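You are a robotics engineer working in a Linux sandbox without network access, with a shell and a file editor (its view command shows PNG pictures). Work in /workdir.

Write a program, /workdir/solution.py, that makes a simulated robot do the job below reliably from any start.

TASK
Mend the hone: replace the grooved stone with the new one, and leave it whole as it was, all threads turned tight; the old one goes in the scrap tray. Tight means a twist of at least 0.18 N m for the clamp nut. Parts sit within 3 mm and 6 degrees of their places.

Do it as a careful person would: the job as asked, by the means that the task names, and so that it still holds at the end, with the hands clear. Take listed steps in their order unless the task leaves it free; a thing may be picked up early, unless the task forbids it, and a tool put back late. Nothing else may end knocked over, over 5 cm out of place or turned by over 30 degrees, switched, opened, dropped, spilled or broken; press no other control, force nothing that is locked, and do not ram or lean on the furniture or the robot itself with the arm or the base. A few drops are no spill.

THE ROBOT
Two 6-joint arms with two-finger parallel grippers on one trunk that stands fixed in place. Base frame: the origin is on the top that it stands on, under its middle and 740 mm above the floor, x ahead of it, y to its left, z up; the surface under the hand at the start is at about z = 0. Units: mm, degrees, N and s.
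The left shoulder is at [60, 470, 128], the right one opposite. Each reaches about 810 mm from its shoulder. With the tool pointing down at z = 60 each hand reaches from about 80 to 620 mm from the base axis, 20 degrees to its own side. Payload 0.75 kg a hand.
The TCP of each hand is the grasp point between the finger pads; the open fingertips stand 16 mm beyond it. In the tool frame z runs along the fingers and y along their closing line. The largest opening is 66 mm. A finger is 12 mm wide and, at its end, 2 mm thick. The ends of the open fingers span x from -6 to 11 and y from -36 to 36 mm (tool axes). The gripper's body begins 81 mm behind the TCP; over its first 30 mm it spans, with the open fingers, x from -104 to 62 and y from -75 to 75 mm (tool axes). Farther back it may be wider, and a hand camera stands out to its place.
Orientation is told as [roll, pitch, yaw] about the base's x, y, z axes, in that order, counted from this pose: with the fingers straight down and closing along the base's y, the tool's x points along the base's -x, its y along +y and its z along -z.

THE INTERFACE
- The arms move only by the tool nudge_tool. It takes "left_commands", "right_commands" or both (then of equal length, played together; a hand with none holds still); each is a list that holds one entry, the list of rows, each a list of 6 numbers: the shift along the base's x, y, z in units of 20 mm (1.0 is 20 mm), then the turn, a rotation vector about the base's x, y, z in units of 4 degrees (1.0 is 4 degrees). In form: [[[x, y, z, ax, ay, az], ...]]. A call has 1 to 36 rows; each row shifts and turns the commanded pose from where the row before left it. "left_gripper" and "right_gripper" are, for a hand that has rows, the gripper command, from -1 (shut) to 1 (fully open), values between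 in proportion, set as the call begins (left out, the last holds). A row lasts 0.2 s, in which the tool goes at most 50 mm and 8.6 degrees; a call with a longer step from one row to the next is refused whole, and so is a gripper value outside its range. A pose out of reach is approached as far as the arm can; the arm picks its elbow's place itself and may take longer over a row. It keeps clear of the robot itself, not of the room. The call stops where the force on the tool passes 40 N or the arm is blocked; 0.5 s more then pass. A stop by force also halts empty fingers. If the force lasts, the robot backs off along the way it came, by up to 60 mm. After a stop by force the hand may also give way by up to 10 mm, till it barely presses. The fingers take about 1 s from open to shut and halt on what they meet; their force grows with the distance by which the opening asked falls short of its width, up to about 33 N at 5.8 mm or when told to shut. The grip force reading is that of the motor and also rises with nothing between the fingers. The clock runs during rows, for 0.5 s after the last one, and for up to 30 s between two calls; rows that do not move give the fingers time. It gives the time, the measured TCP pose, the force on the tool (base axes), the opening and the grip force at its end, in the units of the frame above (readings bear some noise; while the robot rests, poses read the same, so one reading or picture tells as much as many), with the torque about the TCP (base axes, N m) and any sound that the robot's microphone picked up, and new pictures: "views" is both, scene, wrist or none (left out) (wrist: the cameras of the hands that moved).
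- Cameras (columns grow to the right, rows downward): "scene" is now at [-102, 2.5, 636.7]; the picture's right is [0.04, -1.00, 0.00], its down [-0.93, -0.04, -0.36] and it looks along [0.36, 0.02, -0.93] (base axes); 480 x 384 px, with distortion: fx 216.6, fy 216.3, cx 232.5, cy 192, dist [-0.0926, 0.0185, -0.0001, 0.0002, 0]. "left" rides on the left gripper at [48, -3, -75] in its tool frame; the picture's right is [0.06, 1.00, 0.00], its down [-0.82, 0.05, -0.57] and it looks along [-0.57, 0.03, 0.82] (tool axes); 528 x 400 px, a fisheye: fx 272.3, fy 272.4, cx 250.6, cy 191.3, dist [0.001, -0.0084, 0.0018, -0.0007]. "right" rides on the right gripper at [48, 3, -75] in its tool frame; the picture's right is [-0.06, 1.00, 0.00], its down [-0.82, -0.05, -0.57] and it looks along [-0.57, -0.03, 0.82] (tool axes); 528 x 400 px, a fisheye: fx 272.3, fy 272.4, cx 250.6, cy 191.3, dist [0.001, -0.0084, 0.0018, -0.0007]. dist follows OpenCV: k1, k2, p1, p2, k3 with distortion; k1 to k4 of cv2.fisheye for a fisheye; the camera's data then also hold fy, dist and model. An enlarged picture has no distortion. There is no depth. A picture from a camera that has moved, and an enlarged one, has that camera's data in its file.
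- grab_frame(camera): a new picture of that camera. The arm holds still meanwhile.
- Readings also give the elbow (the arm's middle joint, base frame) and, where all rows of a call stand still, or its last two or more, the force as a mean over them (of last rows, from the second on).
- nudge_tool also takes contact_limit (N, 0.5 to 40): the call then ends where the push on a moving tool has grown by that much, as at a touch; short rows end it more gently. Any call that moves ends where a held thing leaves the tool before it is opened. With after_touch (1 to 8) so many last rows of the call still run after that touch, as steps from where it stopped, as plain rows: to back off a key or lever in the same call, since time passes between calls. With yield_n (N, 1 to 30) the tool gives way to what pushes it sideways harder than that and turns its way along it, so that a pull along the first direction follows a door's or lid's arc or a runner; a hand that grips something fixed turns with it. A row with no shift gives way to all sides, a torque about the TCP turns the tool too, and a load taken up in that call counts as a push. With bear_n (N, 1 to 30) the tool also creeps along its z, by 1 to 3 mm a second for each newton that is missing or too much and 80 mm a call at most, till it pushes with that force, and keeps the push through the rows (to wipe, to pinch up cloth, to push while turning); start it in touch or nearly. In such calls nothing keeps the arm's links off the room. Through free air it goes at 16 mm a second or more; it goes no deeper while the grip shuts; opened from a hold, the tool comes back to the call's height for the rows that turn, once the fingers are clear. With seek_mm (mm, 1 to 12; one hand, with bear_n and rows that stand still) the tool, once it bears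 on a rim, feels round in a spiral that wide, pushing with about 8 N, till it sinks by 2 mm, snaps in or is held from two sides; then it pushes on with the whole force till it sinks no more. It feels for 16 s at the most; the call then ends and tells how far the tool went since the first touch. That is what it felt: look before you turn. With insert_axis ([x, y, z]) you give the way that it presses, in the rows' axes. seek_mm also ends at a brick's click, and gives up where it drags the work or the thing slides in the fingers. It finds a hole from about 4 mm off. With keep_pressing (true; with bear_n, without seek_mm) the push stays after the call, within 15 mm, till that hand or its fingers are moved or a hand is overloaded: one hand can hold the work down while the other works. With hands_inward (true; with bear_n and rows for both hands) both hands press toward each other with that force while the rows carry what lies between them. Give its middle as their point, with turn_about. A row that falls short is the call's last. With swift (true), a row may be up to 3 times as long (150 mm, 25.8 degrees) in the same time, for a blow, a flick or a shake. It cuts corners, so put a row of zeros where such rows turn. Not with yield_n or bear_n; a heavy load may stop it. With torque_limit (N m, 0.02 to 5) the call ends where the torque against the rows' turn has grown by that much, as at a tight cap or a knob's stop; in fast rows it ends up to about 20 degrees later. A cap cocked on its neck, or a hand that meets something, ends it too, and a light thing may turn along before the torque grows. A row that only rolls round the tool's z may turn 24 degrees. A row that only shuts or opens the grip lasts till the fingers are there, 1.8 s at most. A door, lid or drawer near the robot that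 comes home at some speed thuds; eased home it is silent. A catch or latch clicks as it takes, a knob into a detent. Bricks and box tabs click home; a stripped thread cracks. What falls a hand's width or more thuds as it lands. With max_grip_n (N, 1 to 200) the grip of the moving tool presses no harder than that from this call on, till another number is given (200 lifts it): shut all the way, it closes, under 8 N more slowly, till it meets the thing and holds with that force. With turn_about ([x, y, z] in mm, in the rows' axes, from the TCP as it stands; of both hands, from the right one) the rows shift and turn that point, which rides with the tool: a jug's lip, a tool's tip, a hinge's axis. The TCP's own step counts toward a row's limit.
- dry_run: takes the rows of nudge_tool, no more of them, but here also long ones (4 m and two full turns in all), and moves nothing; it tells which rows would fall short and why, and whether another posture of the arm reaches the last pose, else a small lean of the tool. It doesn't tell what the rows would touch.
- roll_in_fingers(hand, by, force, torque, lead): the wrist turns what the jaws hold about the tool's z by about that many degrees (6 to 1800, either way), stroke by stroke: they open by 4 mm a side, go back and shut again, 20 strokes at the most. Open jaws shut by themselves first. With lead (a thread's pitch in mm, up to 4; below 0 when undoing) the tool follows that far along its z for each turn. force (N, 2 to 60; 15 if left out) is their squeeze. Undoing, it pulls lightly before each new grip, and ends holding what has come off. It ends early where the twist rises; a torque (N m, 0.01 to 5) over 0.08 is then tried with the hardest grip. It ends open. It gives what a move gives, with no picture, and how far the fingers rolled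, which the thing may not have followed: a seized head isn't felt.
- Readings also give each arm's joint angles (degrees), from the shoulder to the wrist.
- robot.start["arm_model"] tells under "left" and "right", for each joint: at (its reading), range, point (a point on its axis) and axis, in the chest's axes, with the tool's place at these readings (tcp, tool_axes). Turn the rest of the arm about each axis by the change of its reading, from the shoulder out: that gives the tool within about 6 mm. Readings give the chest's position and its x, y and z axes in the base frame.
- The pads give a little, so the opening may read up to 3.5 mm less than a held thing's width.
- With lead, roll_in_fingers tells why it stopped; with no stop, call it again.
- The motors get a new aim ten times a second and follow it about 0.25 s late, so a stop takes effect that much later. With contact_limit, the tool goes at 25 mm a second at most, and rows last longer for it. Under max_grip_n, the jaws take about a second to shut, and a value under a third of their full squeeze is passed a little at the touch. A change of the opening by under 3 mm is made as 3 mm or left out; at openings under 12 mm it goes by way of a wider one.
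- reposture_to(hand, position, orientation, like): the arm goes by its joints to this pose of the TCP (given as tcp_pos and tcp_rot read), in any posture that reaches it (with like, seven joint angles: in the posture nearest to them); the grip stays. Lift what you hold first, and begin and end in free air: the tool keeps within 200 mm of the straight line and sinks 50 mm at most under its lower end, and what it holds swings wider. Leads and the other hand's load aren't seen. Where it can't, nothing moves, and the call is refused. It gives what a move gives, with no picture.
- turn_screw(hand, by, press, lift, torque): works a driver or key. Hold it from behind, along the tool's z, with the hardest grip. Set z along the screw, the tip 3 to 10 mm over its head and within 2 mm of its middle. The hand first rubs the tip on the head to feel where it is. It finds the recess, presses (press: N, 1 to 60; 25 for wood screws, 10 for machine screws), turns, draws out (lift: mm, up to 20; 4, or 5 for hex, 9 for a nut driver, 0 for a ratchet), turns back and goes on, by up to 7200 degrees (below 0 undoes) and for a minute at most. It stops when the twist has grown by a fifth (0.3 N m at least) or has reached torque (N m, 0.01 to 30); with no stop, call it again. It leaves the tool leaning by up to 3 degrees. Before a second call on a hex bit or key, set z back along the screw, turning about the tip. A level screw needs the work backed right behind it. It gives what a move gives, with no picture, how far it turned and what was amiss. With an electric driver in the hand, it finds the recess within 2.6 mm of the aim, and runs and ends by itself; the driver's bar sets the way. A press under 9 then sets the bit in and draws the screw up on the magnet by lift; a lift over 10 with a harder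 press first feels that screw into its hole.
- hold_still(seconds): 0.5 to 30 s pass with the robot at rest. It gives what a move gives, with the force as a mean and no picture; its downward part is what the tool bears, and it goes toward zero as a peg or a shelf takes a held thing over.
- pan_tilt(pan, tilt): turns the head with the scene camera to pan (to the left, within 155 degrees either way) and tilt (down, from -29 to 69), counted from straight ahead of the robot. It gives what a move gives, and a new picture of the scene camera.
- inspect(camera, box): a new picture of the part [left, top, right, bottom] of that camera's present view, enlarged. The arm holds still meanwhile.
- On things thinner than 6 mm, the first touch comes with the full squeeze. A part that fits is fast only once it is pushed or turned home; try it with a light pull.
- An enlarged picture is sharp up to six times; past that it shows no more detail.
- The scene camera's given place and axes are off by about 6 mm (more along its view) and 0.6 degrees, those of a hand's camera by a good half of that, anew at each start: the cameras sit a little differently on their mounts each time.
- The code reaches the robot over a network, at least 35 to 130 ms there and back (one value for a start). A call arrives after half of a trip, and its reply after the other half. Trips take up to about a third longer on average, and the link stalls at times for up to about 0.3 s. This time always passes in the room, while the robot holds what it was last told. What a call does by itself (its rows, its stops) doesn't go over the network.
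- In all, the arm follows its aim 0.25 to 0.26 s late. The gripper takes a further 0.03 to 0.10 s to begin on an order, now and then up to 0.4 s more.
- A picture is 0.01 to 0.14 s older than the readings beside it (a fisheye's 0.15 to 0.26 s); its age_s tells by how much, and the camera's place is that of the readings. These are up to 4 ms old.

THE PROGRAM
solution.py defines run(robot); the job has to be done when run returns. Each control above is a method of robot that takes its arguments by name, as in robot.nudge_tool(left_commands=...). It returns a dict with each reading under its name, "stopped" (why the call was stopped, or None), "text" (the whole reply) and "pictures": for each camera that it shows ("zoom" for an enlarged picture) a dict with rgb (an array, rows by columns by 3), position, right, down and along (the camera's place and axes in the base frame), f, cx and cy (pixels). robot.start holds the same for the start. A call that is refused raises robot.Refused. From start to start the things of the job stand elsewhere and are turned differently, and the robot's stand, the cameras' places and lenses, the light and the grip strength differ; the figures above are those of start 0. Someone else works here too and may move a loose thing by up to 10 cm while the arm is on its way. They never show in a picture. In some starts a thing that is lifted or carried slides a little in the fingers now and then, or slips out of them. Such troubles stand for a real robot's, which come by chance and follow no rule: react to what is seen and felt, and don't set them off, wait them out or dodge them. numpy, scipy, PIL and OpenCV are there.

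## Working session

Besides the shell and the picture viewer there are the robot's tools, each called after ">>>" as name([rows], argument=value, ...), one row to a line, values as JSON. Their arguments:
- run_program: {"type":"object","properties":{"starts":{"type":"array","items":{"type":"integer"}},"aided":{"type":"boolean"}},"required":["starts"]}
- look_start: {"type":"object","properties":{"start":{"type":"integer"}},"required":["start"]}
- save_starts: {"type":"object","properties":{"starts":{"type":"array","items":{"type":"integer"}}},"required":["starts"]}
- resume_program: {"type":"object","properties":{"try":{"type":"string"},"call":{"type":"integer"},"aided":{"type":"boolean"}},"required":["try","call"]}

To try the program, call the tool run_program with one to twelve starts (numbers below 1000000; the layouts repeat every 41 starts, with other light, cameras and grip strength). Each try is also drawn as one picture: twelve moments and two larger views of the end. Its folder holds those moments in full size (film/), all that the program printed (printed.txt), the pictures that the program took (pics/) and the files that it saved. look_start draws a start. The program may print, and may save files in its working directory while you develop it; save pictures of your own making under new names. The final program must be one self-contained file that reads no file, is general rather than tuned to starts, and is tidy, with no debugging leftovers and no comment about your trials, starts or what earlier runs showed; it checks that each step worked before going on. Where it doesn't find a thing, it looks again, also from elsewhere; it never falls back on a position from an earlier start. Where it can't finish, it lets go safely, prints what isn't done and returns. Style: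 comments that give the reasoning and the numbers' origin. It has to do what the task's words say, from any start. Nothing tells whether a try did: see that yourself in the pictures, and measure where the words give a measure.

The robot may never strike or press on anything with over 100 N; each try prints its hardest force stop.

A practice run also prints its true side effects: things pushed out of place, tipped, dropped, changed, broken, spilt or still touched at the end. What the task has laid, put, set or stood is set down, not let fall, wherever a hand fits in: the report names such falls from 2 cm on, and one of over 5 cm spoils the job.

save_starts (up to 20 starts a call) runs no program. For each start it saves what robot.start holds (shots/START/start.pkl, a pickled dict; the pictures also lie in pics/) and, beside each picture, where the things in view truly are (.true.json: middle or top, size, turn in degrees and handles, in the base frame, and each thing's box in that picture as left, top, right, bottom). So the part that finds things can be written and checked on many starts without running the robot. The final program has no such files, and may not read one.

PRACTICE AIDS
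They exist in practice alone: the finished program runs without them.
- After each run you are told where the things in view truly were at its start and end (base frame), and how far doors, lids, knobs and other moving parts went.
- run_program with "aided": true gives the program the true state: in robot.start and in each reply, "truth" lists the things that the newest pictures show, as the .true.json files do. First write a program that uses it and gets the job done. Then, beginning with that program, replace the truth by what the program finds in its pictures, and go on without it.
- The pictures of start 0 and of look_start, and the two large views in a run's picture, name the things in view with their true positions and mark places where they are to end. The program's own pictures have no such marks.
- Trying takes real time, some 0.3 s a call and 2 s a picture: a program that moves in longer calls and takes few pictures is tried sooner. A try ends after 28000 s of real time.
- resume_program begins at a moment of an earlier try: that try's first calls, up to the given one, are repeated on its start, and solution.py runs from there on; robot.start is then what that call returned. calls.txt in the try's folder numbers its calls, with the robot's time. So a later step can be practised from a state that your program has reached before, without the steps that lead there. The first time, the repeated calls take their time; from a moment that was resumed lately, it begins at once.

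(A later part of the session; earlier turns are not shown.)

```bash
cd /workdir && cat src/30_view.py src/35_search.py
```

```text
# ---------------------------------------------------------------- pictures

def sample(image, pixels):
    """Bilinear values of an image at an array (n, m, 2) of pixels."""
    pixels = np.clip(pixels, -1000, 3000).astype(np.float32)
    return cv2.remap(image, pixels[..., 0], pixels[..., 1], cv2.INTER_LINEAR,
                     borderMode=cv2.BORDER_REPLICATE)


class View:
    """A picture, its camera's pose, and maps that tell how well a pixel fits a colour."""

    def __init__(self, picture, camera=None):
        self.lens = picture
        if camera is None:
            u, _, v = np.linalg.svd(np.c_[picture["right"], picture["down"], picture["along"]])
            camera = pose(picture["position"], u @ v)
        self.camera, self.eye = camera, camera[:3, 3]
        self.image = cv2.GaussianBlur(picture["rgb"].astype(np.float32), (0, 0), 0.6)
        # Ratios of the channels hold in light and shade alike.
        r, g, b = np.moveaxis(np.log(cv2.GaussianBlur(self.image, (0, 0), 0.8) + 8), 2, 0)
        green = g - (r + b) / 2
        table = (green > 0.05) & (g > r) & (g > b) & (g > 4.2)
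        usual = np.percentile(green[table], 80) if table.sum() > 500 else 0.13
        bright = (r + g + b) / 3
        # Under any colour cast the table is 0.10 to 0.13 greener than grey things are.
        bare = ramp(green, usual - 0.105, usual - 0.045) * ramp(r - g, 0.08, 0)
        grey = (1 - bare) * ramp(r - b, 0.35, 0.2)
        level = np.median(bright[table]) if table.sum() > 500 else 5.0
        self.maps = {
            "table": bare * ramp(bright, 3.6, 4.1),
            "solid": 1 - bare,
            "grey": grey,
            "face": grey * ramp(bright, 3.9, 4.3),
            "pale": grey * ramp(bright, 4.1, 4.5),
            # The nut is about as bright as the table, the hone's iron less than half so.
            "steel": grey * ramp(bright - level, -0.6, -0.35),
            "red": ramp(r - g, 0.45, 0.7) * ramp(g - b - (r - g) / 2, 0.1, -0.05),
            # r - b is 0.8 to 1.0 on the new stone and 0.3 to 0.55 on the worn one.
            "orange": ramp(r - b, 0.5, 0.7) * ramp(g - b, 0.25, 0.4),
            "brown": ramp(r - b, 0.12, 0.25) * ramp(r - b, 0.75, 0.6) * ramp(r - g, 0, 0.07) * ramp(g - b, 0.05, 0.13),
            "bright": bright,
            "black": ramp(bright, 4.5, 3.8),
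        }
        self.clear = np.zeros(bright.shape, np.float32)
        self.clear[5:-5, 5:-5] = 1
        if picture.get("model") == "fisheye":
            # The lens's circle ends 60 degrees off the axis.
            rows, columns = np.indices(bright.shape)
            self.clear *= np.hypot(columns - picture["cx"], rows - picture["cy"]) < picture["f"]
        self.held = []

    def project(self, points):
        lens = self.lens
        x, y, z = np.moveaxis((points - self.eye) @ self.camera[:3, :3], -1, 0)
        k = lens.get("dist")
        if lens.get("model") == "fisheye":
            r = np.hypot(x, y) + 1e-9
            s = np.arctan2(r, z) ** 2
            scale = np.sqrt(s) * (1 + s * (k[0] + s * (k[1] + s * (k[2] + s * k[3])))) / r
            u, v = x * scale, y * scale
        else:
            u, v = x / np.maximum(z, 1), y / np.maximum(z, 1)
            if k is not None:
                s = u * u + v * v
                scale = 1 + s * (k[0] + s * (k[1] + s * k[4]))
                u, v = (u * scale + 2 * k[2] * u * v + k[3] * (s + 2 * u * u),
                        v * scale + k[2] * (s + 2 * v * v) + 2 * k[3] * u * v)
        return np.stack([lens["cx"] + lens["f"] * u, lens["cy"] + lens.get("fy", lens["f"]) * v], -1)

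    def mask_fingers(self, tool, opening):
        tip, heel, pad, back = FINGER
        knuckle = tip + 0.75 * (back - tip)
        corners = np.array([heel + 1.7 * (pad - heel), heel, tip, knuckle,
                            knuckle + [0, 150, 0], pad + [-40, 150, -35], pad + [-40, 0, -35]])
        rim = np.vstack([np.linspace(a, b, 8) for a, b in zip(corners, corners[1:])])
        for side in (1, -1):
            pixels = self.project(carry(tool, (rim + [0, opening / 2, 0]) * [1, side, 1]))
            pixels = np.clip(pixels, -5000, 5000).astype(np.int32)
            cv2.fillPoly(self.clear, [pixels], 0)
            cv2.polylines(self.clear, [pixels], True, 0, 8)

    def sees(self, points, screens=()):
        return (sample(self.clear, self.project(points)[None])[0] > 0.5) & self.unscreened(points, screens)

    def unscreened(self, points, screens=()):
        free = (points - self.eye) @ self.camera[:3, 2] > 0
        for frame, box in list(screens) + self.held:
            free &= ~screened(self.eye, points, frame, box)
        return free

    def edges(self, kind, points, along, outward, reach):
        """Looks across each model edge, within reach pixels, for the place where the colour
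        map falls. Gives these places, the search directions, and where one was found."""
        at = self.project(points)
        tangent = self.project(points + 0.1 * along) - at
        tangent /= norm(tangent, axis=1)[:, None] + 1e-12
        normal = tangent[:, ::-1] * [-1, 1]
        normal *= np.where((normal * (self.project(points + 0.1 * outward) - at)).sum(1) < 0, -1, 1)[:, None]
        offsets = np.arange(-reach - 4, reach + 5.0)
        lines = [at[:, None] + offsets[:, None] * normal[:, None] + k * tangent[:, None] for k in (-1.5, 0, 1.5)]
        colour = sum(sample(self.image, line) for line in lines) / 3

        def moved(values, by):
            return values[:, 4 + by:len(offsets) - 4 + by]

        step = moved(colour, 1) - moved(colour, -1)
        if kind == "face":
            # Bare metal has no colour of its own: its face ends at the first edge sharper than a shadow's.
            beside = moved(colour, 4) - moved(colour, 2) + moved(colour, -2) - moved(colour, -4)
            sharp = norm(step - beside / 2, axis=2)
            since = np.cumsum(np.maximum.accumulate(sharp > 5 * np.percentile(sharp, 20) + 2, axis=1), axis=1)
            score = sharp * ((since > 0) & (since < 7))
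        else:
            member = sum(sample(self.maps[kind], line) for line in lines) / 3
            fall = (moved(member, -2) + moved(member, -3) - moved(member, 2) - moved(member, 3)) / 2
            score = (np.clip(fall - 0.3, 0, 0.5) * norm(step, axis=2)
                     * np.exp(-0.5 * (offsets[4:-4] / reach) ** 2))
        best = score.argmax(1) + 4
        # The edge itself is the centroid of the colour's change around the best pixel.
        near = colour[np.arange(len(at))[:, None], best[:, None] + np.arange(-3, 4)]
        change = near[:, -2:].sum(1) - near[:, :2].sum(1)
        weight = np.clip((np.diff(near, axis=1) * change[:, None]).sum(2), 0, None) ** 2 + 1e-9
        offset = offsets[best] + weight @ np.arange(-2.5, 3) / weight.sum(1)
        return at + offset[:, None] * normal, normal, score.max(1) > 0.3


def fit(view, outline, guess, spread, reaches=(12, 6, 3), prior=None):
    """Moves a model until its outline lies on the picture's edges.

    outline(frame) lists (colour map, points, directions, normals) in the model's frame.
    spread is how far (mm and degrees, model axes) the pose may be off the prior.
    Gives the pose and the share of the outline that the picture bears out."""
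    frame, prior = guess, guess if prior is None else prior
    stiffness = 1 / np.array(spread, float) ** 2
    share = 0.0
    for reach in reaches:
        found, total = [], 0
        for kind, points, along, outward in outline(frame):
            if len(points):
                axes = frame[:3, :3].T
                pixels, normal, ok = view.edges(kind, carry(frame, points), along @ axes, outward @ axes, reach)
                found.append((points[ok], pixels[ok], normal[ok]))
                total += len(points)
        if sum(len(part[0]) for part in found) < 8:
            return guess, 0.0
        points, pixels, normal = (np.vstack(part) for part in zip(*found))

        def misses(trial):
            return ((view.project(carry(trial, points)) - pixels) * normal).sum(1)

        for _ in range(6):
            miss = misses(frame)
            slope = np.stack([(misses(frame @ step) - miss) / 1e-3 for step in SMALL_STEPS], 1)
            weight = 1 / (1 + (miss * 5 / reach) ** 2)
            frame = frame @ pose_of(-np.linalg.solve(
                slope.T @ (slope * weight[:, None]) + np.diag(stiffness),
                slope.T @ (weight * miss) + six_of(inv(prior) @ frame) * stiffness))
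        share = (np.abs(misses(frame)) < 1.2).sum() / total
    return frame, share


SMALL_STEPS = [pose_of(1e-3 * axis) for axis in np.eye(6)]


def slide(view, outline, frame, span):
    """Coarse start for fit: swings the model about the camera, by up to span degrees, to where
    its colours lie inside its outline and not outside."""
    limit = view.lens["f"] * np.radians(span)
    steps = np.arange(-limit, limit, max(1.5, limit / 18))
    shifts = np.stack(np.meshgrid(steps, steps), -1).reshape(-1, 1, 2)
    score = np.zeros(len(shifts))
    for kind, points, _, outward in outline(frame):
        if len(points) and kind != "bright":
            inner, outer = (view.project(carry(frame, points + k * outward)) for k in (-2.5, 2.5))
            score += (sample(view.maps[kind], inner + shifts) - sample(view.maps[kind], outer + shifts)).sum(1)
    right, down = np.degrees(shifts[score.argmax(), 0] / view.lens["f"])
    return view.camera @ pose(axes=turn((-down, right, 0))) @ inv(view.camera) @ frame


def visible(view, frame, kind, edges, screens=()):
    points, along, outward = edges
    seen = view.sees(carry(frame, points), screens)
    return kind, points[seen], along[seen], outward[seen]


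def hone_outline(view, clamped):
    """The plate's rim and its four screws; the red clamp and the nut too while they are fixed."""
    def outline(frame):
        eye = carry(inv(frame), view.eye)
        nut = [(frame @ NUT_SEAT, ((-13, -13, -5), (13, 13, 7)))]
        screens = nut + [(frame, BLOCK), (frame @ STONE_SEAT, STONE), (frame @ CLAMP_SEAT, CLAMP)]
        parts = [visible(view, frame, "solid", box_outline(PLATE, eye), screens)]
        parts += [visible(view, frame, "bright", circle(screw, SCREW_RADIUS), screens) for screw in SCREWS]
        if clamped:
            seated = np.array(CLAMP) + CLAMP_SEAT[:3, 3]
            parts.append(visible(view, frame, "red", box_outline(seated, eye, 3), nut))
            parts.append(visible(view, frame, "steel", circle(NUT_SEAT[:3, 3] + [0, 0, 7], NUT_RADIUS, 32)))
        return parts
    return outline


def part_outline(view, part):
    """A block's silhouette. Of the nut only the flat top counts: its knurled side mirrors
    whatever is around it."""
    def outline(frame):
        if part.kind == "nut":
            rim = circle((0, 0, 7), NUT_RADIUS, 48)
            if part.in_hand is None:
                return [visible(view, frame, part.colour, rim)]
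            points, along, outward = circle((0, 0, 7), BORE_RADIUS, 24)
            return [("face",) + rim, ("face", points, along, -outward)]
        eye = carry(inv(frame), view.eye)
        points, along, outward = box_outline(part.box, eye, 3)
        # In the hand, the end under the camera is seen edge-on and mirrors its surroundings.
        keep = (outward[:, 0] * eye[0] <= 0) | (part.in_hand is None)
        return [visible(view, frame, part.colour, (points[keep], along[keep], outward[keep]))]
    return outline


# ---------------------------------------------------------------- finding things

def patch(box, grow, hole=None):
    """Points that fill a box's plan, grown by so many mm; with hole, only a band around it."""
    low, high = np.array(box, float)[:, :2]
    points = np.stack(np.meshgrid(*(np.arange(a - grow, b + grow + 0.1, 1.5) for a, b in zip(low, high))), -1)
    points = points.reshape(-1, 2)
    if hole is None:
        return points
    return points[np.maximum(low - points, points - high).max(1) > hole]


def ringed(colour, box, around="table"):
    """A thing of one colour with bare table around it, unlike its picture on the leaflet.
    A slanted view smears the outline by about half the thing's height."""
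    height = box[1][2]
    return [(colour, height, patch(box, -1)), (around, height, patch(box, height + 14, height + 2))]


# A pattern is the turns worth trying and a list of (colour map, height, points of the plan).
HALF_TURN = range(-90, 90, 6)
HONE_PATTERN = range(0, 360, 6), [("red", 48, patch(((-45, -16, 0), (-14, 16, 0)), -3)),
                                  ("solid", 10, patch(PLATE, -2)), ("table", 10, patch(PLATE, 24, 8))]
TRAY_PATTERN = HALF_TURN, ringed("solid", TRAY) + [("pale", 4, patch(TRAY, -22))]


def part_pattern(part, on_table=True):
    if part.kind != "nut":
        return HALF_TURN, ringed(part.colour, part.box, "table" if on_table else "not " + part.colour)
    # A ring of steel with none beyond it in any quarter, unlike the corner of something larger.
    points = patch(NUT, 18)
    radius, quarter = norm(points, axis=1), np.arctan2(*points.T) // (np.pi / 2) % 4
    around = "table" if on_table else "not steel"
    beyond = [(around, 14, points[(radius > 20) & (radius < 29) & (quarter == k)]) for k in range(4)]
    return [0], [("steel", 14, points[(radius > 6) & (radius < 11)])] + beyond


def plan_points(ground, radius, cell, height=0.0):
    """A square grid over the table frame ground; rows run along its y, columns along its x."""
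    steps = np.arange(-radius, radius + cell, cell)
    return carry(ground, np.dstack(np.meshgrid(steps, steps) + (np.full((len(steps),) * 2, height),)))


def from_above(view, kind, points):
    """A colour map as if seen from straight above, and where the picture shows it."""
    pixels = view.project(points)
    seen = sample(view.clear, pixels) * view.unscreened(points.reshape(-1, 3)).reshape(points.shape[:2])
    seen *= (points[..., 0] > TRUNK_RADIUS) | (np.abs(points[..., 1]) > TRUNK_RADIUS)
    values = sample(view.maps[kind.split()[-1]], pixels)
    return (1 - values if kind.startswith("not ") else values) * seen, seen


def search(view, pattern, ground, radius, cell=3.0):
    """Tries a pattern at every turn and every place within radius of the table frame ground.
    Gives the best frame, and a score from 0 to 1: the product of how well its patches fit."""
    yaws, patches = pattern
    half = int(max(norm(points, axis=1).max() for _, _, points in patches) / cell) + 2
    layers = [from_above(view, kind, plan_points(ground, radius + half * cell, cell, height))
              for kind, height, _ in patches]
    best = (ground, 0.0)
    for yaw in yaws:
        score = 1.0
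        for (colour, seen), (_, _, points) in zip(layers, patches):
            column, row = np.rint(points @ turn((0, 0, yaw))[:2, :2].T / cell + half).astype(int).T
            kernel = np.zeros((2 * half + 1,) * 2, np.float32)
            np.add.at(kernel, (row, column), 1 / len(points))
            # Up to four tenths of a patch may be hidden without loss.
            score = score * (cv2.matchTemplate(colour, kernel, cv2.TM_CCORR)
                             / np.maximum(cv2.matchTemplate(seen, kernel, cv2.TM_CCORR), 0.6))
        score = cv2.GaussianBlur(score, (0, 0), 1.0)
        row, column = np.unravel_index(score.argmax(), score.shape)
        if score[row, column] > best[1]:
            best = (ground @ flat(column * cell - radius, row * cell - radius, 0, yaw), score[row, column])
    return best


class Floor:
    """Where the table is bare, from the scene camera."""
    CELL, RADIUS = 5.0, 500

    def __init__(self):
        self.points = plan_points(np.eye(4), self.RADIUS, self.CELL)
        self.bare = np.zeros(self.points.shape[:2], bool)

    def update(self, view):
        """What the black arms hide stays as it was last seen."""
        table, seen = from_above(view, "table", self.points)
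        hidden = cv2.dilate(from_above(view, "black", self.points)[0], np.ones((5, 5))) > 0.3
        self.bare = np.where(hidden | (seen < 0.5), self.bare | (table > 0.6), table > 0.6)

    def within(self, frame, box, grow):
        return inside(carry(inv(frame), self.points), box, grow)

    def room(self, mask):
        """Each cell's distance from the nearest one outside the mask."""
        return cv2.distanceTransform(mask.astype(np.uint8), cv2.DIST_L2, 5) * self.CELL

    def leaflet_room(self, low):
        """Each cell's distance from the leaflet: whatever is large, not known to be low, and
        ahead of the arms' feet."""
        x, y = np.moveaxis(self.points[..., :2], 2, 0)
        covered = ~(self.bare | low) & (x > 190) & (np.abs(y) < 420)
        return self.room(cv2.morphologyEx(covered.astype(np.uint8), cv2.MORPH_OPEN, np.ones((9, 9))) == 0)

    def at(self, values, points):
        cells = np.rint((points[..., :2] + self.RADIUS) / self.CELL)
        column, row = np.clip(cells, 0, len(values) - 1).astype(int).T
        return values[row, column]
```

```bash
cd /workdir && cat src/40_hand.py
```

```text
# ---------------------------------------------------------------- the arms

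class Trouble(Exception):
    """A step did not work; the scene has to be looked at anew."""


# A joint this near its aim (about 0.3 mm at the tool, 0.8 mm in height) is left at rest.
NEAR_ENOUGH = np.array([0.035, 0.10, 0.07, 0.09, 0.09, 0.25])
MOVING_JOINTS = [0, 1, 3, 4, 5, 6]
ROW_UNITS = np.array([20, 20, 20, 4, 4, 4])
OPEN = 66.0
NEAR_BOX = [100, 0, 400, 300]                   # the part of a hand picture between the fingers
NUT_BOX = [185, 105, 315, 235]                  # and the part where a held nut shows


def joint_lag(reach):
    """By how many degrees each joint's command must lead its angle, as measured on these arms: a
    steady part against gravity, and a part against friction along the way the joint turns.
    Both grow with the tool's distance from the shoulder."""
    return (np.array([0, 0.05 - 0.0023 * reach, -0.52, 0, 0, 0]),
            np.array([0.0003 * reach, 0.2 + 0.0014 * reach, 0.35, 0.14, 0.18, 0.12]))


class Hand:
    """One arm. Its poses are those of the readings; what its camera sees is told in the same
    terms, so the arm's own error drops out wherever it looks before it acts."""

    def __init__(self, job, name):
        self.job, self.name, self.robot = job, name, job.robot
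        self.side = 1 if name == "left" else -1
        self.model = self.robot.start["arm_model"][name]
        self.shoulder = np.array(self.model["point"][0][:2])
        self.mount = inv(self.tool) @ View(self.robot.start["pictures"][name]).camera
        self.aim = self.tool                    # the commanded pose
        self.friction = np.ones(6)              # each joint's, relative to joint_lag
        self.shut = False                       # whether the fingers were last told to shut
        self.hone = None                        # the hone's frame as this hand's camera sees it

    def read(self, what):
        return self.job.readings[f"{self.name}_{what}"]

    @property
    def tool(self):
        level = Rotation.from_euler("xyz", self.read("tcp_rot"), degrees=True).as_matrix()
        return pose(self.read("tcp_pos"), level @ np.diag([-1.0, 1.0, -1.0]))

    @property
    def opening(self):
        return self.read("gripper_width")

    @property
    def joints(self):
        return np.array(self.read("joint angles"))[MOVING_JOINTS]

    def kinematics(self, joints):
        """The tool's pose at these joint angles, and its change per degree of each joint."""
        chain, axes = np.eye(4), []
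        for j, angle in zip(MOVING_JOINTS, joints):
            axis, point = np.array(self.model["axis"][j]), np.array(self.model["point"][j])
            axes.append((chain[:3, :3] @ axis, carry(chain, point)))
            rotation = turn(axis * (angle - self.model["at"][j]))
            chain = chain @ pose(point - rotation @ point, rotation)
        tool = chain @ pose(self.model["tcp"], np.array(self.model["tool_axes"]).T)
        return tool, np.array([np.r_[np.radians(np.cross(a, tool[:3, 3] - p)), a] for a, p in axes]).T

    def reach(self, frame):
        return norm(frame[:2, 3] - self.shoulder)

    def drawn_in(self, frame, by):
        """A pose so much nearer to the shoulder."""
        inward = (self.shoulder - frame[:2, 3]) / self.reach(frame)
        return stepped(frame, np.r_[by * inward, 0, 0, 0, 0])

    def drawn_out(self, frame, reach):
        return self.drawn_in(frame, min(self.reach(frame) - reach, 0))

    def bearing(self, frame):
        x, y = frame[:2, 3] - self.shoulder
        return -90 * self.side + np.degrees(np.arctan2(self.side * x, -self.side * y))

    def twist(self, frame):
        """The wrist's roll at a pose: 0 where the camera faces the shoulder."""
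        return wrap(yaw_of(frame) - self.bearing(frame) - 180)

    def ground(self, place, yaw):
        """A frame that lies flat on the table. The readings' tilt error comes from the joints
        beyond the first, so it is that found at the hone, swung round with the arm."""
        swing = self.bearing(flat(*place[:2])) - self.bearing(self.hone)
        axes = turn((0, 0, swing)) @ self.hone[:3, :3] @ turn((0, 0, yaw - swing - yaw_of(self.hone)))
        return pose((*place[:2], self.hone[2, 3]), axes)

    def path(self, start, target, step):
        """Poses along a straight line, turning the way that keeps the wrist within its range."""
        swing = self.bearing(target) + self.twist(target) - self.bearing(start) - self.twist(start)
        rest = turn_vector(target[:3, :3] @ (turn((0, 0, swing)) @ start[:3, :3]).T)
        shift = target[:3, 3] - start[:3, 3]
        count = int(np.ceil(max(norm(shift) / step, (abs(swing) + norm(rest)) / 7.5, 1)))
        return [pose(start[:3, 3] + s * shift, turn(s * rest) @ turn((0, 0, s * swing)) @ start[:3, :3])
                for s in np.arange(1, count + 1) / count]

    def reaches(self, target):
        """Whether the arm gets down to a pose from above without meeting the robot itself."""
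        poses = [self.tool] + self.path(self.tool, above(target, 80), 200) + [target]
        rows = [gap(after, before) / ROW_UNITS for before, after in zip(poses, poses[1:])]
        return "fall short" not in self.robot.dry_run(**self.rows(rows[-36:]))["text"]

    def rows(self, rows):
        return {f"{self.name}_commands": [np.array(rows).tolist()]}

    def take_aim(self):
        """Rows are steps from a commanded pose that no reading tells; this sets it outright."""
        self.aim = self.tool
        try:
            self.job.call("reposture_to", hand=self.name, position=self.read("tcp_pos"),
                          orientation=self.read("tcp_rot"), like=self.read("joint angles"))
        except Trouble:
            # Close to the trunk this is refused; the command then lies about as far off as at rest.
            slope = self.kinematics(self.joints)[1]
            self.aim = stepped(self.tool, slope @ joint_lag(self.reach(self.tool))[0])

    def play(self, steps, opening=None, **options):
        """Plays steps (mm and degrees) as rows. Tells whether a torque limit ended them."""
        steps = np.array(steps, float)
        if opening is not None:
            self.shut = opening == 0
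            options[f"{self.name}_gripper"] = float(np.clip(2 * opening / OPEN - 1, -1, 1))
        for first in range(0, len(steps), 36):
            rows = steps[first:first + 36]
            stopped = self.job.call("nudge_tool", **self.rows(rows / ROW_UNITS), **options)["stopped"]
            if stopped:
                self.take_aim()
                if "torque_limit" in options and "torque" in stopped:
                    return True
                raise Trouble(f"the {self.name} arm was stopped ({stopped})")
            for row in rows:
                self.aim = stepped(self.aim, row)
        return False

    def command(self, aims, opening=None):
        """Sends the commanded pose through the given ones."""
        rows = []
        for before, after in zip([self.aim] + aims, aims):
            step = gap(after, before)
            parts = int(np.ceil(max(norm(step[:3]) / 48, norm(step[3:]) / 8.4, 1)))   # a row's limits
            rows += [step / parts] * parts
        self.play(rows, opening)

    def go(self, *targets, step=30.0, opening=None, free=True):
        """Moves through the targets. Each joint's command leads by its lag, so that the tool
        arrives where it is sent. A move through free air learns from what it misses."""
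        poses = [self.tool]
        for target in targets:
            poses += self.path(poses[-1], target, step)
        joints = stuck = self.joints
        slope = self.kinematics(joints)[1]
        way, aims = np.zeros(6), []
        for before, after in zip(poses, poses[1:]):
            joints = joints + np.linalg.solve(slope, gap(after, before))
            turns = np.abs(joints - stuck) > NEAR_ENOUGH
            way, stuck = np.where(turns, np.sign(joints - stuck), way), np.where(turns, joints, stuck)
            slope = self.kinematics(joints)[1]
            sag, friction = joint_lag(self.reach(after))
            aims.append(stepped(after, slope @ (sag + way * friction * self.friction)))
        # The arm gets time to arrive, and is then relieved, so that it stands still for pictures.
        dwell = 3 if norm(gap(poses[-1], poses[0])[:3]) > 9 else 2
        self.command(aims + aims[-1:] * dwell + [stepped(poses[-1], slope @ sag)], opening)
        if free and "out of reach" not in self.job.readings["text"]:
            miss = np.clip(gap(poses[-1], self.tool), [-6] * 3 + [-1.5] * 3, [6] * 3 + [1.5] * 3)
            far = ramp(norm(gap(poses[-1], poses[0])[:3]), 10, 60)
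            self.aim = stepped(self.aim, -(0.45 + 0.25 * far) * miss)
            short = way * np.linalg.solve(slope, miss) / friction
            self.friction = np.clip(self.friction + 0.3 * (1 - far) * short, 0.6, 1.4)

    def settle(self, target, across=0.5, along=1.5, tries=6, opening=None):
        """Repeats a move until the readings agree with the target, or something is in the way.
        Gives the shift that is left."""
        for _ in range(tries):
            before, miss = self.tool, gap(target, self.tool)
            level = abs(miss[2]) < along
            if level and norm(miss[:2]) < across and norm(miss[3:]) < max(0.6, across) and opening is None:
                break
            # The shoulder moves in jerks, so a height that will do is left alone.
            self.go(stepped(target, -miss * [0, 0, level, 0, 0, 0]),
                    step=30.0 if norm(miss[:3]) > 40 else 8.0, opening=opening)
            opening = None
            if norm(gap(target, self.tool)[:3]) > 5 and norm(gap(self.tool, before)[:3]) < 1.5:
                break
        return gap(target, self.tool)[:3]

    def raised(self, frame, height):
        """A pose so much higher along the true vertical, which is the hone's."""
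        return stepped(frame, np.r_[height * self.hone[:3, 2], 0, 0, 0])

    def height_over(self, frame):
        return (self.tool[:3, 3] - frame[:3, 3]) @ self.hone[:3, 2]

    def relax(self):
        self.go(self.tool, free=False)

    def tug(self):
        """Pulls up by 6 mm, which comes to about 14 N on a fixed thing; tells whether the hand rose."""
        before = self.tool
        self.go(self.raised(before, 6), step=3, free=False)
        if self.height_over(before) > 2:
            return True
        self.relax()
        return False

    def lower(self, target, start, end):
        """Goes down from start to end (heights over target) in short steps, until something bears
        the hand; the soft arm presses with about 10 N then. Gives the height reached."""
        for height in np.arange(start - 2.5, end - 2.5, -2.5):
            self.go(self.raised(target, height), step=2.5, free=False)
            if self.height_over(target) - height > 3.5:
                self.relax()
                break
        return self.height_over(target)

    def seek(self, force, width):
        """Presses straight down and feels round for the way in. Afterwards take_aim is due."""
        self.job.call("nudge_tool", bear_n=force, seek_mm=width, insert_axis=(-self.hone[:3, 2]).tolist(),
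                      **self.rows(np.zeros((3, 6))))

    def roll(self, angle, step=23.5, **options):
        """Turns the last joint alone; a positive angle is anticlockwise from above."""
        count = int(np.ceil(abs(angle) / step))
        row = np.r_[0, 0, 0, -self.aim[:3, 2] * angle / max(count, 1)]
        return self.play([row] * count, **options)

    def swing(self, point, angles):
        """Turns the commanded pose about the true vertical through a point of the tool."""
        axis = pose(carry(self.aim, point), self.hone[:3, :3])
        self.command([axis @ flat(0, 0, 0, angle) @ inv(axis) @ self.aim for angle in angles])

    def grip(self, opening):
        self.play(np.zeros((1, 6)), opening)

    def look(self, box=None):
        reply = (self.robot.grab_frame(camera=self.name) if box is None
                 else self.robot.inspect(camera=self.name, box=box))
        view = View(reply["pictures"][self.name if box is None else "zoom"], self.tool @ self.mount)
        view.mask_fingers(self.tool, self.opening)
        return view

    def calibrate(self):
        """Finds where the camera sits from how it sees its own fingers. The mount is off by
        some millimetres, most along the view, and by a third of a degree."""
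        reply = self.robot.grab_frame(camera=self.name)
        view = View(reply["pictures"][self.name], np.eye(4))
        edges = [("black",) + finger_outline(self.opening)]
        guess = inv(self.mount)
        tool, share = fit(view, lambda _: edges, guess, [20, 20, 20, 1.2, 1.2, 1.2], (18, 8, 4, 3))
        if share > 0.6:
            self.mount = inv(tool)
        return share > 0.6
```

```bash
cd /workdir && sed -n 1,345p src/50_job.py
```

```text
# ---------------------------------------------------------------- the job

class Part:
    """A loose part. at is where it was last seen, in the terms of the hand that moves it."""

    def __init__(self, title, kind, colour, box, grasp, seat):
        self.title, self.kind, self.colour, self.box, self.seat = title, kind, colour, box, seat
        self.grasp = pose(grasp, DOWN)          # the tool's pose in the part's frame
        self.width = 2 * (NUT_RADIUS if kind == "nut" else box[1][1])
        self.lying = pose((0, 0, box[1][2]))    # its frame over that of the table under it
        self.hand = None
        self.at = None
        self.in_hand = None                     # its pose in the tool's frame while it is held
        self.mounted = True                     # whether it sits in the hone


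CARRY_HEIGHT = 102.0                            # of the tool; a held stone clears the stud by 15 mm
ROOMY_REACH = 195.0                             # nearer than 175 mm the gripper meets its own shoulder
FOUND = 0.35                                    # true matches score 0.6 and more, false ones under 0.2
FITS = 0.55                                     # the least share of an outline that must be seen
SUPPORTS = (0, 12, 38, 52)                      # heights of table, plate, stone or block, and clamp
PITCH = 1.25                                    # of the stud's thread
NUT_TRAVEL = 8.0                                # from the nut's seat to the end of the thread
NUT_OPENING = 38.0
AIMED_TORQUE = 0.30                             # N m: the 0.18 asked, 0.04 of wrist friction, and a margin
ATTEMPTS = 5


class Job:
    def __init__(self, robot):
        self.robot, self.readings = robot, robot.start
        self.hands = [Hand(self, "left"), Hand(self, "right")]
        self.floor = Floor()
        # The fingertips, 16 mm beyond the tool's point, stay 3 mm over what nut and clamp lie on.
        self.nut = Part("nut", "nut", "grey", NUT, (0, 0, 12), NUT_SEAT)
        self.clamp = Part("clamp", "clamp", "red", CLAMP, (-3, 0, 12), CLAMP_SEAT)
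        self.old = Part("grooved stone", "stone", "brown", STONE, (-3, 0, 11), STONE_SEAT)
        self.new = Part("new stone", "stone", "orange", STONE, (-3, 0, 11), STONE_SEAT)
        self.new.mounted = False
        self.rise = 0.0                         # of the nut over its seat, while it is on the stud
        self.parts = [self.nut, self.clamp, self.old, self.new]

    def call(self, name, **arguments):
        try:
            self.readings = getattr(self.robot, name)(**arguments)
        except self.robot.Refused as refusal:
            raise Trouble(f"{name} was refused ({refusal})") from None
        return self.readings

    # ------------------------------------------------------------ looking

    def scene(self):
        view = View(self.robot.grab_frame(camera="scene")["pictures"]["scene"])
        self.floor.update(view)
        return view

    def find(self, title, pattern, view=None):
        """Searches the whole table with the scene camera, turning the head if need be."""
        for pan in (None, 25, -25, 0):
            if pan is not None:
                self.call("pan_tilt", pan=pan, tilt=68 - abs(pan) / 3)
            frame, score = search(view if view and pan is None else self.scene(), pattern, flat(150, 0), 480, 4.0)
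            if score > FOUND:
                return frame
        raise Trouble(f"the {title} is not to be seen")

    def survey(self):
        for hand in self.hands:
            # The leaflet is 270 mm tall; the hands leave the camera's view over it.
            hand.go(pose(np.r_[hand.tool[:2, 3], 320], hand.tool[:3, :3]), free=False)
            hand.go(self.rest_pose(hand, 320), free=False)
            hand.take_aim()
        view = self.scene()
        self.hone = self.find("hone", HONE_PATTERN, view)
        self.tray = self.find("scrap tray", TRAY_PATTERN, view)
        self.new.at = self.find(self.new.title, part_pattern(self.new), view)
        self.leaflet_room = self.floor.leaflet_room(
            self.floor.within(self.hone, PLATE, 30) | self.floor.within(self.tray, TRAY, 25)
            | self.floor.within(self.new.at, STONE, 25))
        self.near, self.far = sorted(self.hands, key=lambda hand: hand.reach(self.tray))
        for part in self.parts:
            part.hand = self.far if part is self.new else self.near

    def in_reach(self, hand, frame):
        """A table frame from the scene camera, in a hand's terms."""
        return hand.ground(frame[:2, 3] + hand.hone[:2, 3] - self.hone[:2, 3], yaw_of(frame))

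    def fit_hone(self, hand, view, clamped=False, coarse=False):
        outline = hone_outline(view, clamped)
        guess = slide(view, outline, hand.hone, 6) if coarse else hand.hone
        tilt = 6 if clamped else 0.05           # the plate alone is too flat to tell its tilt
        frame, share = fit(view, outline, guess, [20, 20, 20, tilt, tilt, 6], (14, 8, 4, 3), hand.hone)
        if share > 0.6:
            hand.hone = frame
        return share > 0.6

    def meet_hone(self, hand, x, heights):
        """Lets a hand measure the hone, ever closer to the posture in which it will work there."""
        hand.hone = self.hone
        self.travel(hand, self.at_hone(hand, x, 150))
        if not hand.calibrate():
            raise Trouble(f"the {hand.name} camera does not make out its fingers")
        view = hand.look()
        hand.hone = search(view, HONE_PATTERN, hand.hone, 60)[0]
        seen = self.fit_hone(hand, view, clamped=True, coarse=True)
        for z in heights:
            if not seen:
                break
            hand.go(self.at_hone(hand, x, z))
            seen = self.fit_hone(hand, hand.look(), clamped=True)
        if not seen:
            hand.hone = self.hone
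            raise Trouble(f"the {hand.name} camera does not make out the hone")

    @staticmethod
    def fit_part(view, part, guess, spread):
        """Gives a part's pose near a guess, and the share of its outline that bears it out."""
        outline = part_outline(view, part)
        reaches = (36, 20, 10, 6) if view.lens["f"] > 800 else (14, 8, 4, 3)
        first = fit(view, outline, guess, spread, reaches)
        if first[1] > 0.75:
            return first
        second = fit(view, outline, slide(view, outline, guess, 7), spread, reaches, guess)
        return max(first, second, key=lambda result: result[1])

    def turn_to_hand(self, part, frame):
        """Of the frames that describe the same lie of a part, the one that is handiest to grip."""
        hand = part.hand
        yaws = {"nut": range(0, 360, 15), "stone": (0, 180)}.get(part.kind, (0,))
        usual = hand.twist(self.at_hone(hand, 0, 0))

        def cost(choice):
            tool = choice @ part.grasp
            return abs(hand.twist(tool) - usual) + 200 * (not self.headroom(hand, tool))
        return min((frame @ flat(0, 0, 0, yaw) for yaw in yaws), key=cost)

    def spot(self, part, view, ground):
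        """A part's pose in a hand's picture: on the bare table, or else wherever it has fallen."""
        found, score = search(view, part_pattern(part), ground, 130, 2.5)
        if score > FOUND:
            # From afar the table tells a part's height and tilt better than its outline does.
            frame, share = self.fit_part(view, part, found @ part.lying, self.leeway(part, 0.05, 0.05))
            if share > 0.7:
                return frame
        best, hone = (None, 0.6), part.hand.hone
        for support in SUPPORTS:
            found, score = search(view, part_pattern(part, False), ground @ flat(0, 0, support), 130, 2.5)
            if support:
                likely = inside(carry(inv(hone), found[:3, 3]), PLATE, 25)
            else:
                likely = self.floor.at(self.leaflet_room, found[:3, 3] + self.hone[:3, 3] - hone[:3, 3]) > 0
            if score > FOUND and likely:
                trial = self.fit_part(view, part, found @ part.lying, self.leeway(part, 12, 8))
                best = max(best, trial, key=lambda result: result[1])
        return best[0]

    def look_for(self, part, place):
        """Looks down on a place with the part's hand; tells whether the part lies about there."""
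        hand = part.hand
        for _ in range(2):
            ground = hand.ground(place[:2, 3], yaw_of(place))
            # The camera looks inward, so the hand stands off to get a whole stone into the picture.
            over = self.turn_to_hand(part, ground @ part.lying) @ pose((25, 0, 115 - part.lying[2, 3]), DOWN)
            over[:2, 3] *= max(1, (TRUNK_RADIUS + 45) / norm(over[:2, 3]))
            self.travel(hand, hand.drawn_out(over, ROOMY_REACH), OPEN)
            view = hand.look()
            place = self.spot(part, view, ground)
            if place is None:
                return False
            if norm(gap(place, ground)[:2]) < 25:
                break
        if part.kind == "clamp":
            ends = carry(place, [[(DOWEL_HOLE, 0, 5), (-DOWEL_HOLE, 0, 5)]])
            holed, plain = sample(view.image[..., 0], view.project(ends))[0]
            place = place @ flat(0, 0, 0, 180 * (holed > plain))
        part.at = self.turn_to_hand(part, place)
        log("    found", part.title, six_of(inv(hand.hone) @ place).round(1))
        return True

    def locate(self, part):
        """Finds a loose part: about where it was last seen, on the table, on the hone or in the tray."""
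        hand = part.hand
        if self.look_for(part, part.at):
            return
        self.rest(hand)
        ground, score = search(self.scene(), part_pattern(part), flat(150, 0), 400, 3.0)
        places = [self.in_reach(hand, ground)] * int(score > FOUND)
        for place in places + [hand.hone @ flat(-50, 0), self.in_reach(hand, self.tray)]:
            if self.look_for(part, place):
                return
        raise Trouble(f"the {part.title} is not to be found")

    @staticmethod
    def leeway(part, height, tilt):
        """The spread for fitting a loose part. The nut's outline says little about its height and
        tilt, and nothing about its turn."""
        if part.kind == "nut":
            return [20, 20, height / 3, 0.05, 0.05, 0.01]
        return [20, 20, height, tilt, tilt, 8]

    def measure_hold(self, part):
        """Measures where the part sits in the fingers; it can only slide along the pads."""
        hand = part.hand
        if not self.holds(part):
            raise Trouble(f"the {part.title} has left the fingers")
        view = hand.look({"nut": NUT_BOX, "clamp": NEAR_BOX}.get(part.kind))
        spread = [8, 1, 4, 0.05, 8, 0.01 if part.kind == "nut" else 0.5]
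        frame, share = self.fit_part(view, part, hand.tool @ part.in_hand, spread)
        if share > FITS:
            part.in_hand = inv(hand.tool) @ frame
        log("    hold", part.title, six_of(part.grasp @ part.in_hand).round(1))
        return share > FITS

    def sight(self, part):
        """Measures the held part, and the hone too unless the part hides it."""
        hand = part.hand
        if not self.measure_hold(part):
            raise Trouble(f"the {part.title} sits askew in the fingers")
        if part.kind != "stone":
            view = hand.look(NEAR_BOX)
            view.held = [(hand.tool @ part.in_hand, part.box)]
            self.fit_hone(hand, view)

    # ------------------------------------------------------------ moving about

    def rest_pose(self, hand, height):
        return flat(hand.shoulder[0] + 190, hand.shoulder[1] - 40 * hand.side, height, 180) @ pose(axes=DOWN)

    def rest(self, hand):
        if norm(gap(self.rest_pose(hand, 260), hand.tool)[:2]) > 15:
            self.travel(hand, self.rest_pose(hand, 260))

    def at_hone(self, hand, x, z, yaw=0):
        """A tool pose over the hone with the camera on the shoulder's side."""
        toward_stone = (hand.shoulder - hand.hone[:2, 3]) @ hand.hone[:2, 0] < 0
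        return hand.hone @ flat(x, 0, z, yaw + 180 * toward_stone) @ pose(axes=DOWN)

    def travel(self, hand, target, opening=None):
        """Goes by way of the hone's long axis, which leads clear between leaflet and trunk."""
        ups, lanes = [], []
        for end in (hand.tool, target):
            ups.append(hand.raised(end, max(hand.hone[2, 3] + CARRY_HEIGHT - end[2, 3], 0)))
            along = np.clip(carry(inv(hand.hone), end[:3, 3])[0], -290, 200)
            lanes.append(pose((*(hand.hone[:2, 3] + along * hand.hone[:2, 0]), ups[-1][2, 3]), end[:3, :3]))
        if norm(target[:2, 3] - hand.tool[:2, 3]) < 130:
            lanes = []
        hand.go(ups[0], *lanes, ups[1], target, opening=opening)

    def headroom(self, hand, tool):
        """Whether at a pose the gripper's body is clear of leaflet and trunk, and the wrist in range."""
        tool = pose(tool[:3, 3] + self.hone[:3, 3] - hand.hone[:3, 3], tool[:3, :3])
        body = carry(tool, GRIPPER_BODY)
        body[:, 0] -= LEAFLET_LEAN * body[:, 2]
        return (abs(hand.twist(tool)) < 166 and np.abs(carry(tool, (-80, 0, 0))[:2]).max() > TRUNK_RADIUS
                and self.floor.at(self.leaflet_room, body).min() > 15)

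    def free_spot(self, hand):
        """A bare piece of table near the hone, well within the arm's reach and off tall things."""
        self.scene()
        places = self.floor.points[..., :2]
        reach = norm(places - hand.shoulder, axis=2)
        way = norm(places - self.hone[:2, 3], axis=2)
        allowed = (reach > 220) & (reach < 520) & (way < 320) & (norm(places, axis=2) > 150) & (places[..., 0] > 40)
        score = (np.minimum(self.floor.room(self.floor.bare), 70) + 0.4 * np.minimum(self.leaflet_room, 130)
                 + 0.2 * np.minimum(reach, 280) - 0.08 * way)
        for place in places[allowed][np.argsort(-score[allowed])]:
            ground = self.in_reach(hand, flat(*place, 0, yaw_of(self.hone)))
            if self.headroom(hand, pose(ground[:3, 3] + [0, 0, 19], self.at_hone(hand, 0, 0)[:3, :3])):
                log("    spot", place, self.floor.at(self.floor.room(self.floor.bare), place), self.floor.at(self.leaflet_room, place))
                self.floor.bare &= norm(places - place, axis=2) > 25
                return ground
        raise Trouble("the table has no free place")

    # ------------------------------------------------------------ taking and putting

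    @staticmethod
    def holds(part):
        return abs(part.hand.opening - part.width + 1) < 3     # the pads give by about a millimetre

    def close_on(self, part):
        part.hand.grip(0)
        if not self.holds(part):
            raise Trouble(f"the fingers closed to {part.hand.opening:.0f} mm, not on the {part.title}")

    def approach(self, part):
        """Brings the open hand just over a loose part, following it if it is moved meanwhile."""
        hand = part.hand
        for _ in range(4):
            self.locate(part)
            grasp = part.at @ part.grasp
            if not (self.headroom(hand, grasp) and hand.reaches(hand.drawn_in(grasp, 6))):
                self.draw_clear(part)
                continue
            # The fingertips stay 10 mm over the rim of the tray, which may be close by.
            self.travel(hand, above(grasp, 50))
            hand.settle(above(grasp, 32), across=1.5, along=3)
            frame, share = self.fit_part(hand.look(), part, part.at, self.leeway(part, 6, 1))
            if share > FITS:
                log("    near", six_of(inv(part.at) @ frame).round(1))
                part.at = frame
                hand.grip(part.width + 12)
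                return
        raise Trouble(f"the hand does not get over the {part.title}")

    def draw_clear(self, part):
        """Where an upright gripper has no room, it leans away and drags the part into the open."""
        hand, grasp = part.hand, part.at @ part.grasp
        cramped = hand.reach(grasp) < ROOMY_REACH
        away = grasp[:2, 3] - hand.shoulder if cramped else hand.hone[:2, 3] * [1, 0.5] - grasp[:2, 3]
        away = np.r_[away / norm(away), 0]
        for lean in (6, 12, 18, 24, 30):
            tool = stepped(grasp, np.r_[0, 0, 0, lean * np.cross((0, 0, 1), away)])
            # The lower fingertip stays 5 mm over the table.
            tips = carry(inv(part.at) @ tool, [(x, y * (part.width / 2 + 9), 16) for x in (-6, 11) for y in (-1, 1)])
            tool = hand.raised(tool, max(5 + part.box[0][2] - tips[:, 2].min(), 0))
            if self.headroom(hand, tool) and hand.reaches(stepped(tool, np.r_[-6 * away, 0, 0, 0])):
                break
        else:
            raise Trouble(f"the {part.title} lies out of the hand's reach")
        log("    draw clear", lean)
        self.travel(hand, above(tool, 50))
        hand.settle(above(tool, 32), across=1.5, along=3, opening=part.width + 18)
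        hand.settle(above(tool, 8), across=1.5, tries=3)
        hand.lower(tool, 8, 0)
        hand.grip(0)
        shift = np.r_[55 * away, 0, 0, 0]
        hand.go(stepped(hand.raised(hand.tool, 2), shift), step=6, free=False)
        hand.grip(part.width + 18)
        hand.go(above(hand.tool, 40), step=10)
        part.at = stepped(part.at, shift)

    def take(self, part):
        hand = part.hand
        if part.in_hand is not None:
            return
        if part.mounted:
            self.travel(hand, self.at_hone(hand, (part.seat @ part.grasp)[0, 3], CARRY_HEIGHT), OPEN)
            self.fit_hone(hand, hand.look())
            part.at = hand.hone @ part.seat
            hand.settle(above(part.at @ part.grasp, 25), across=1.0, along=3, opening=part.width + 14)
        else:
            self.approach(part)
        miss = hand.settle(part.at @ part.grasp, across=0.6, along=2)
        if norm(miss[:2]) > 5 or abs(miss[2]) > 4.5:
            raise Trouble(f"the fingers do not get down beside the {part.title}")
```

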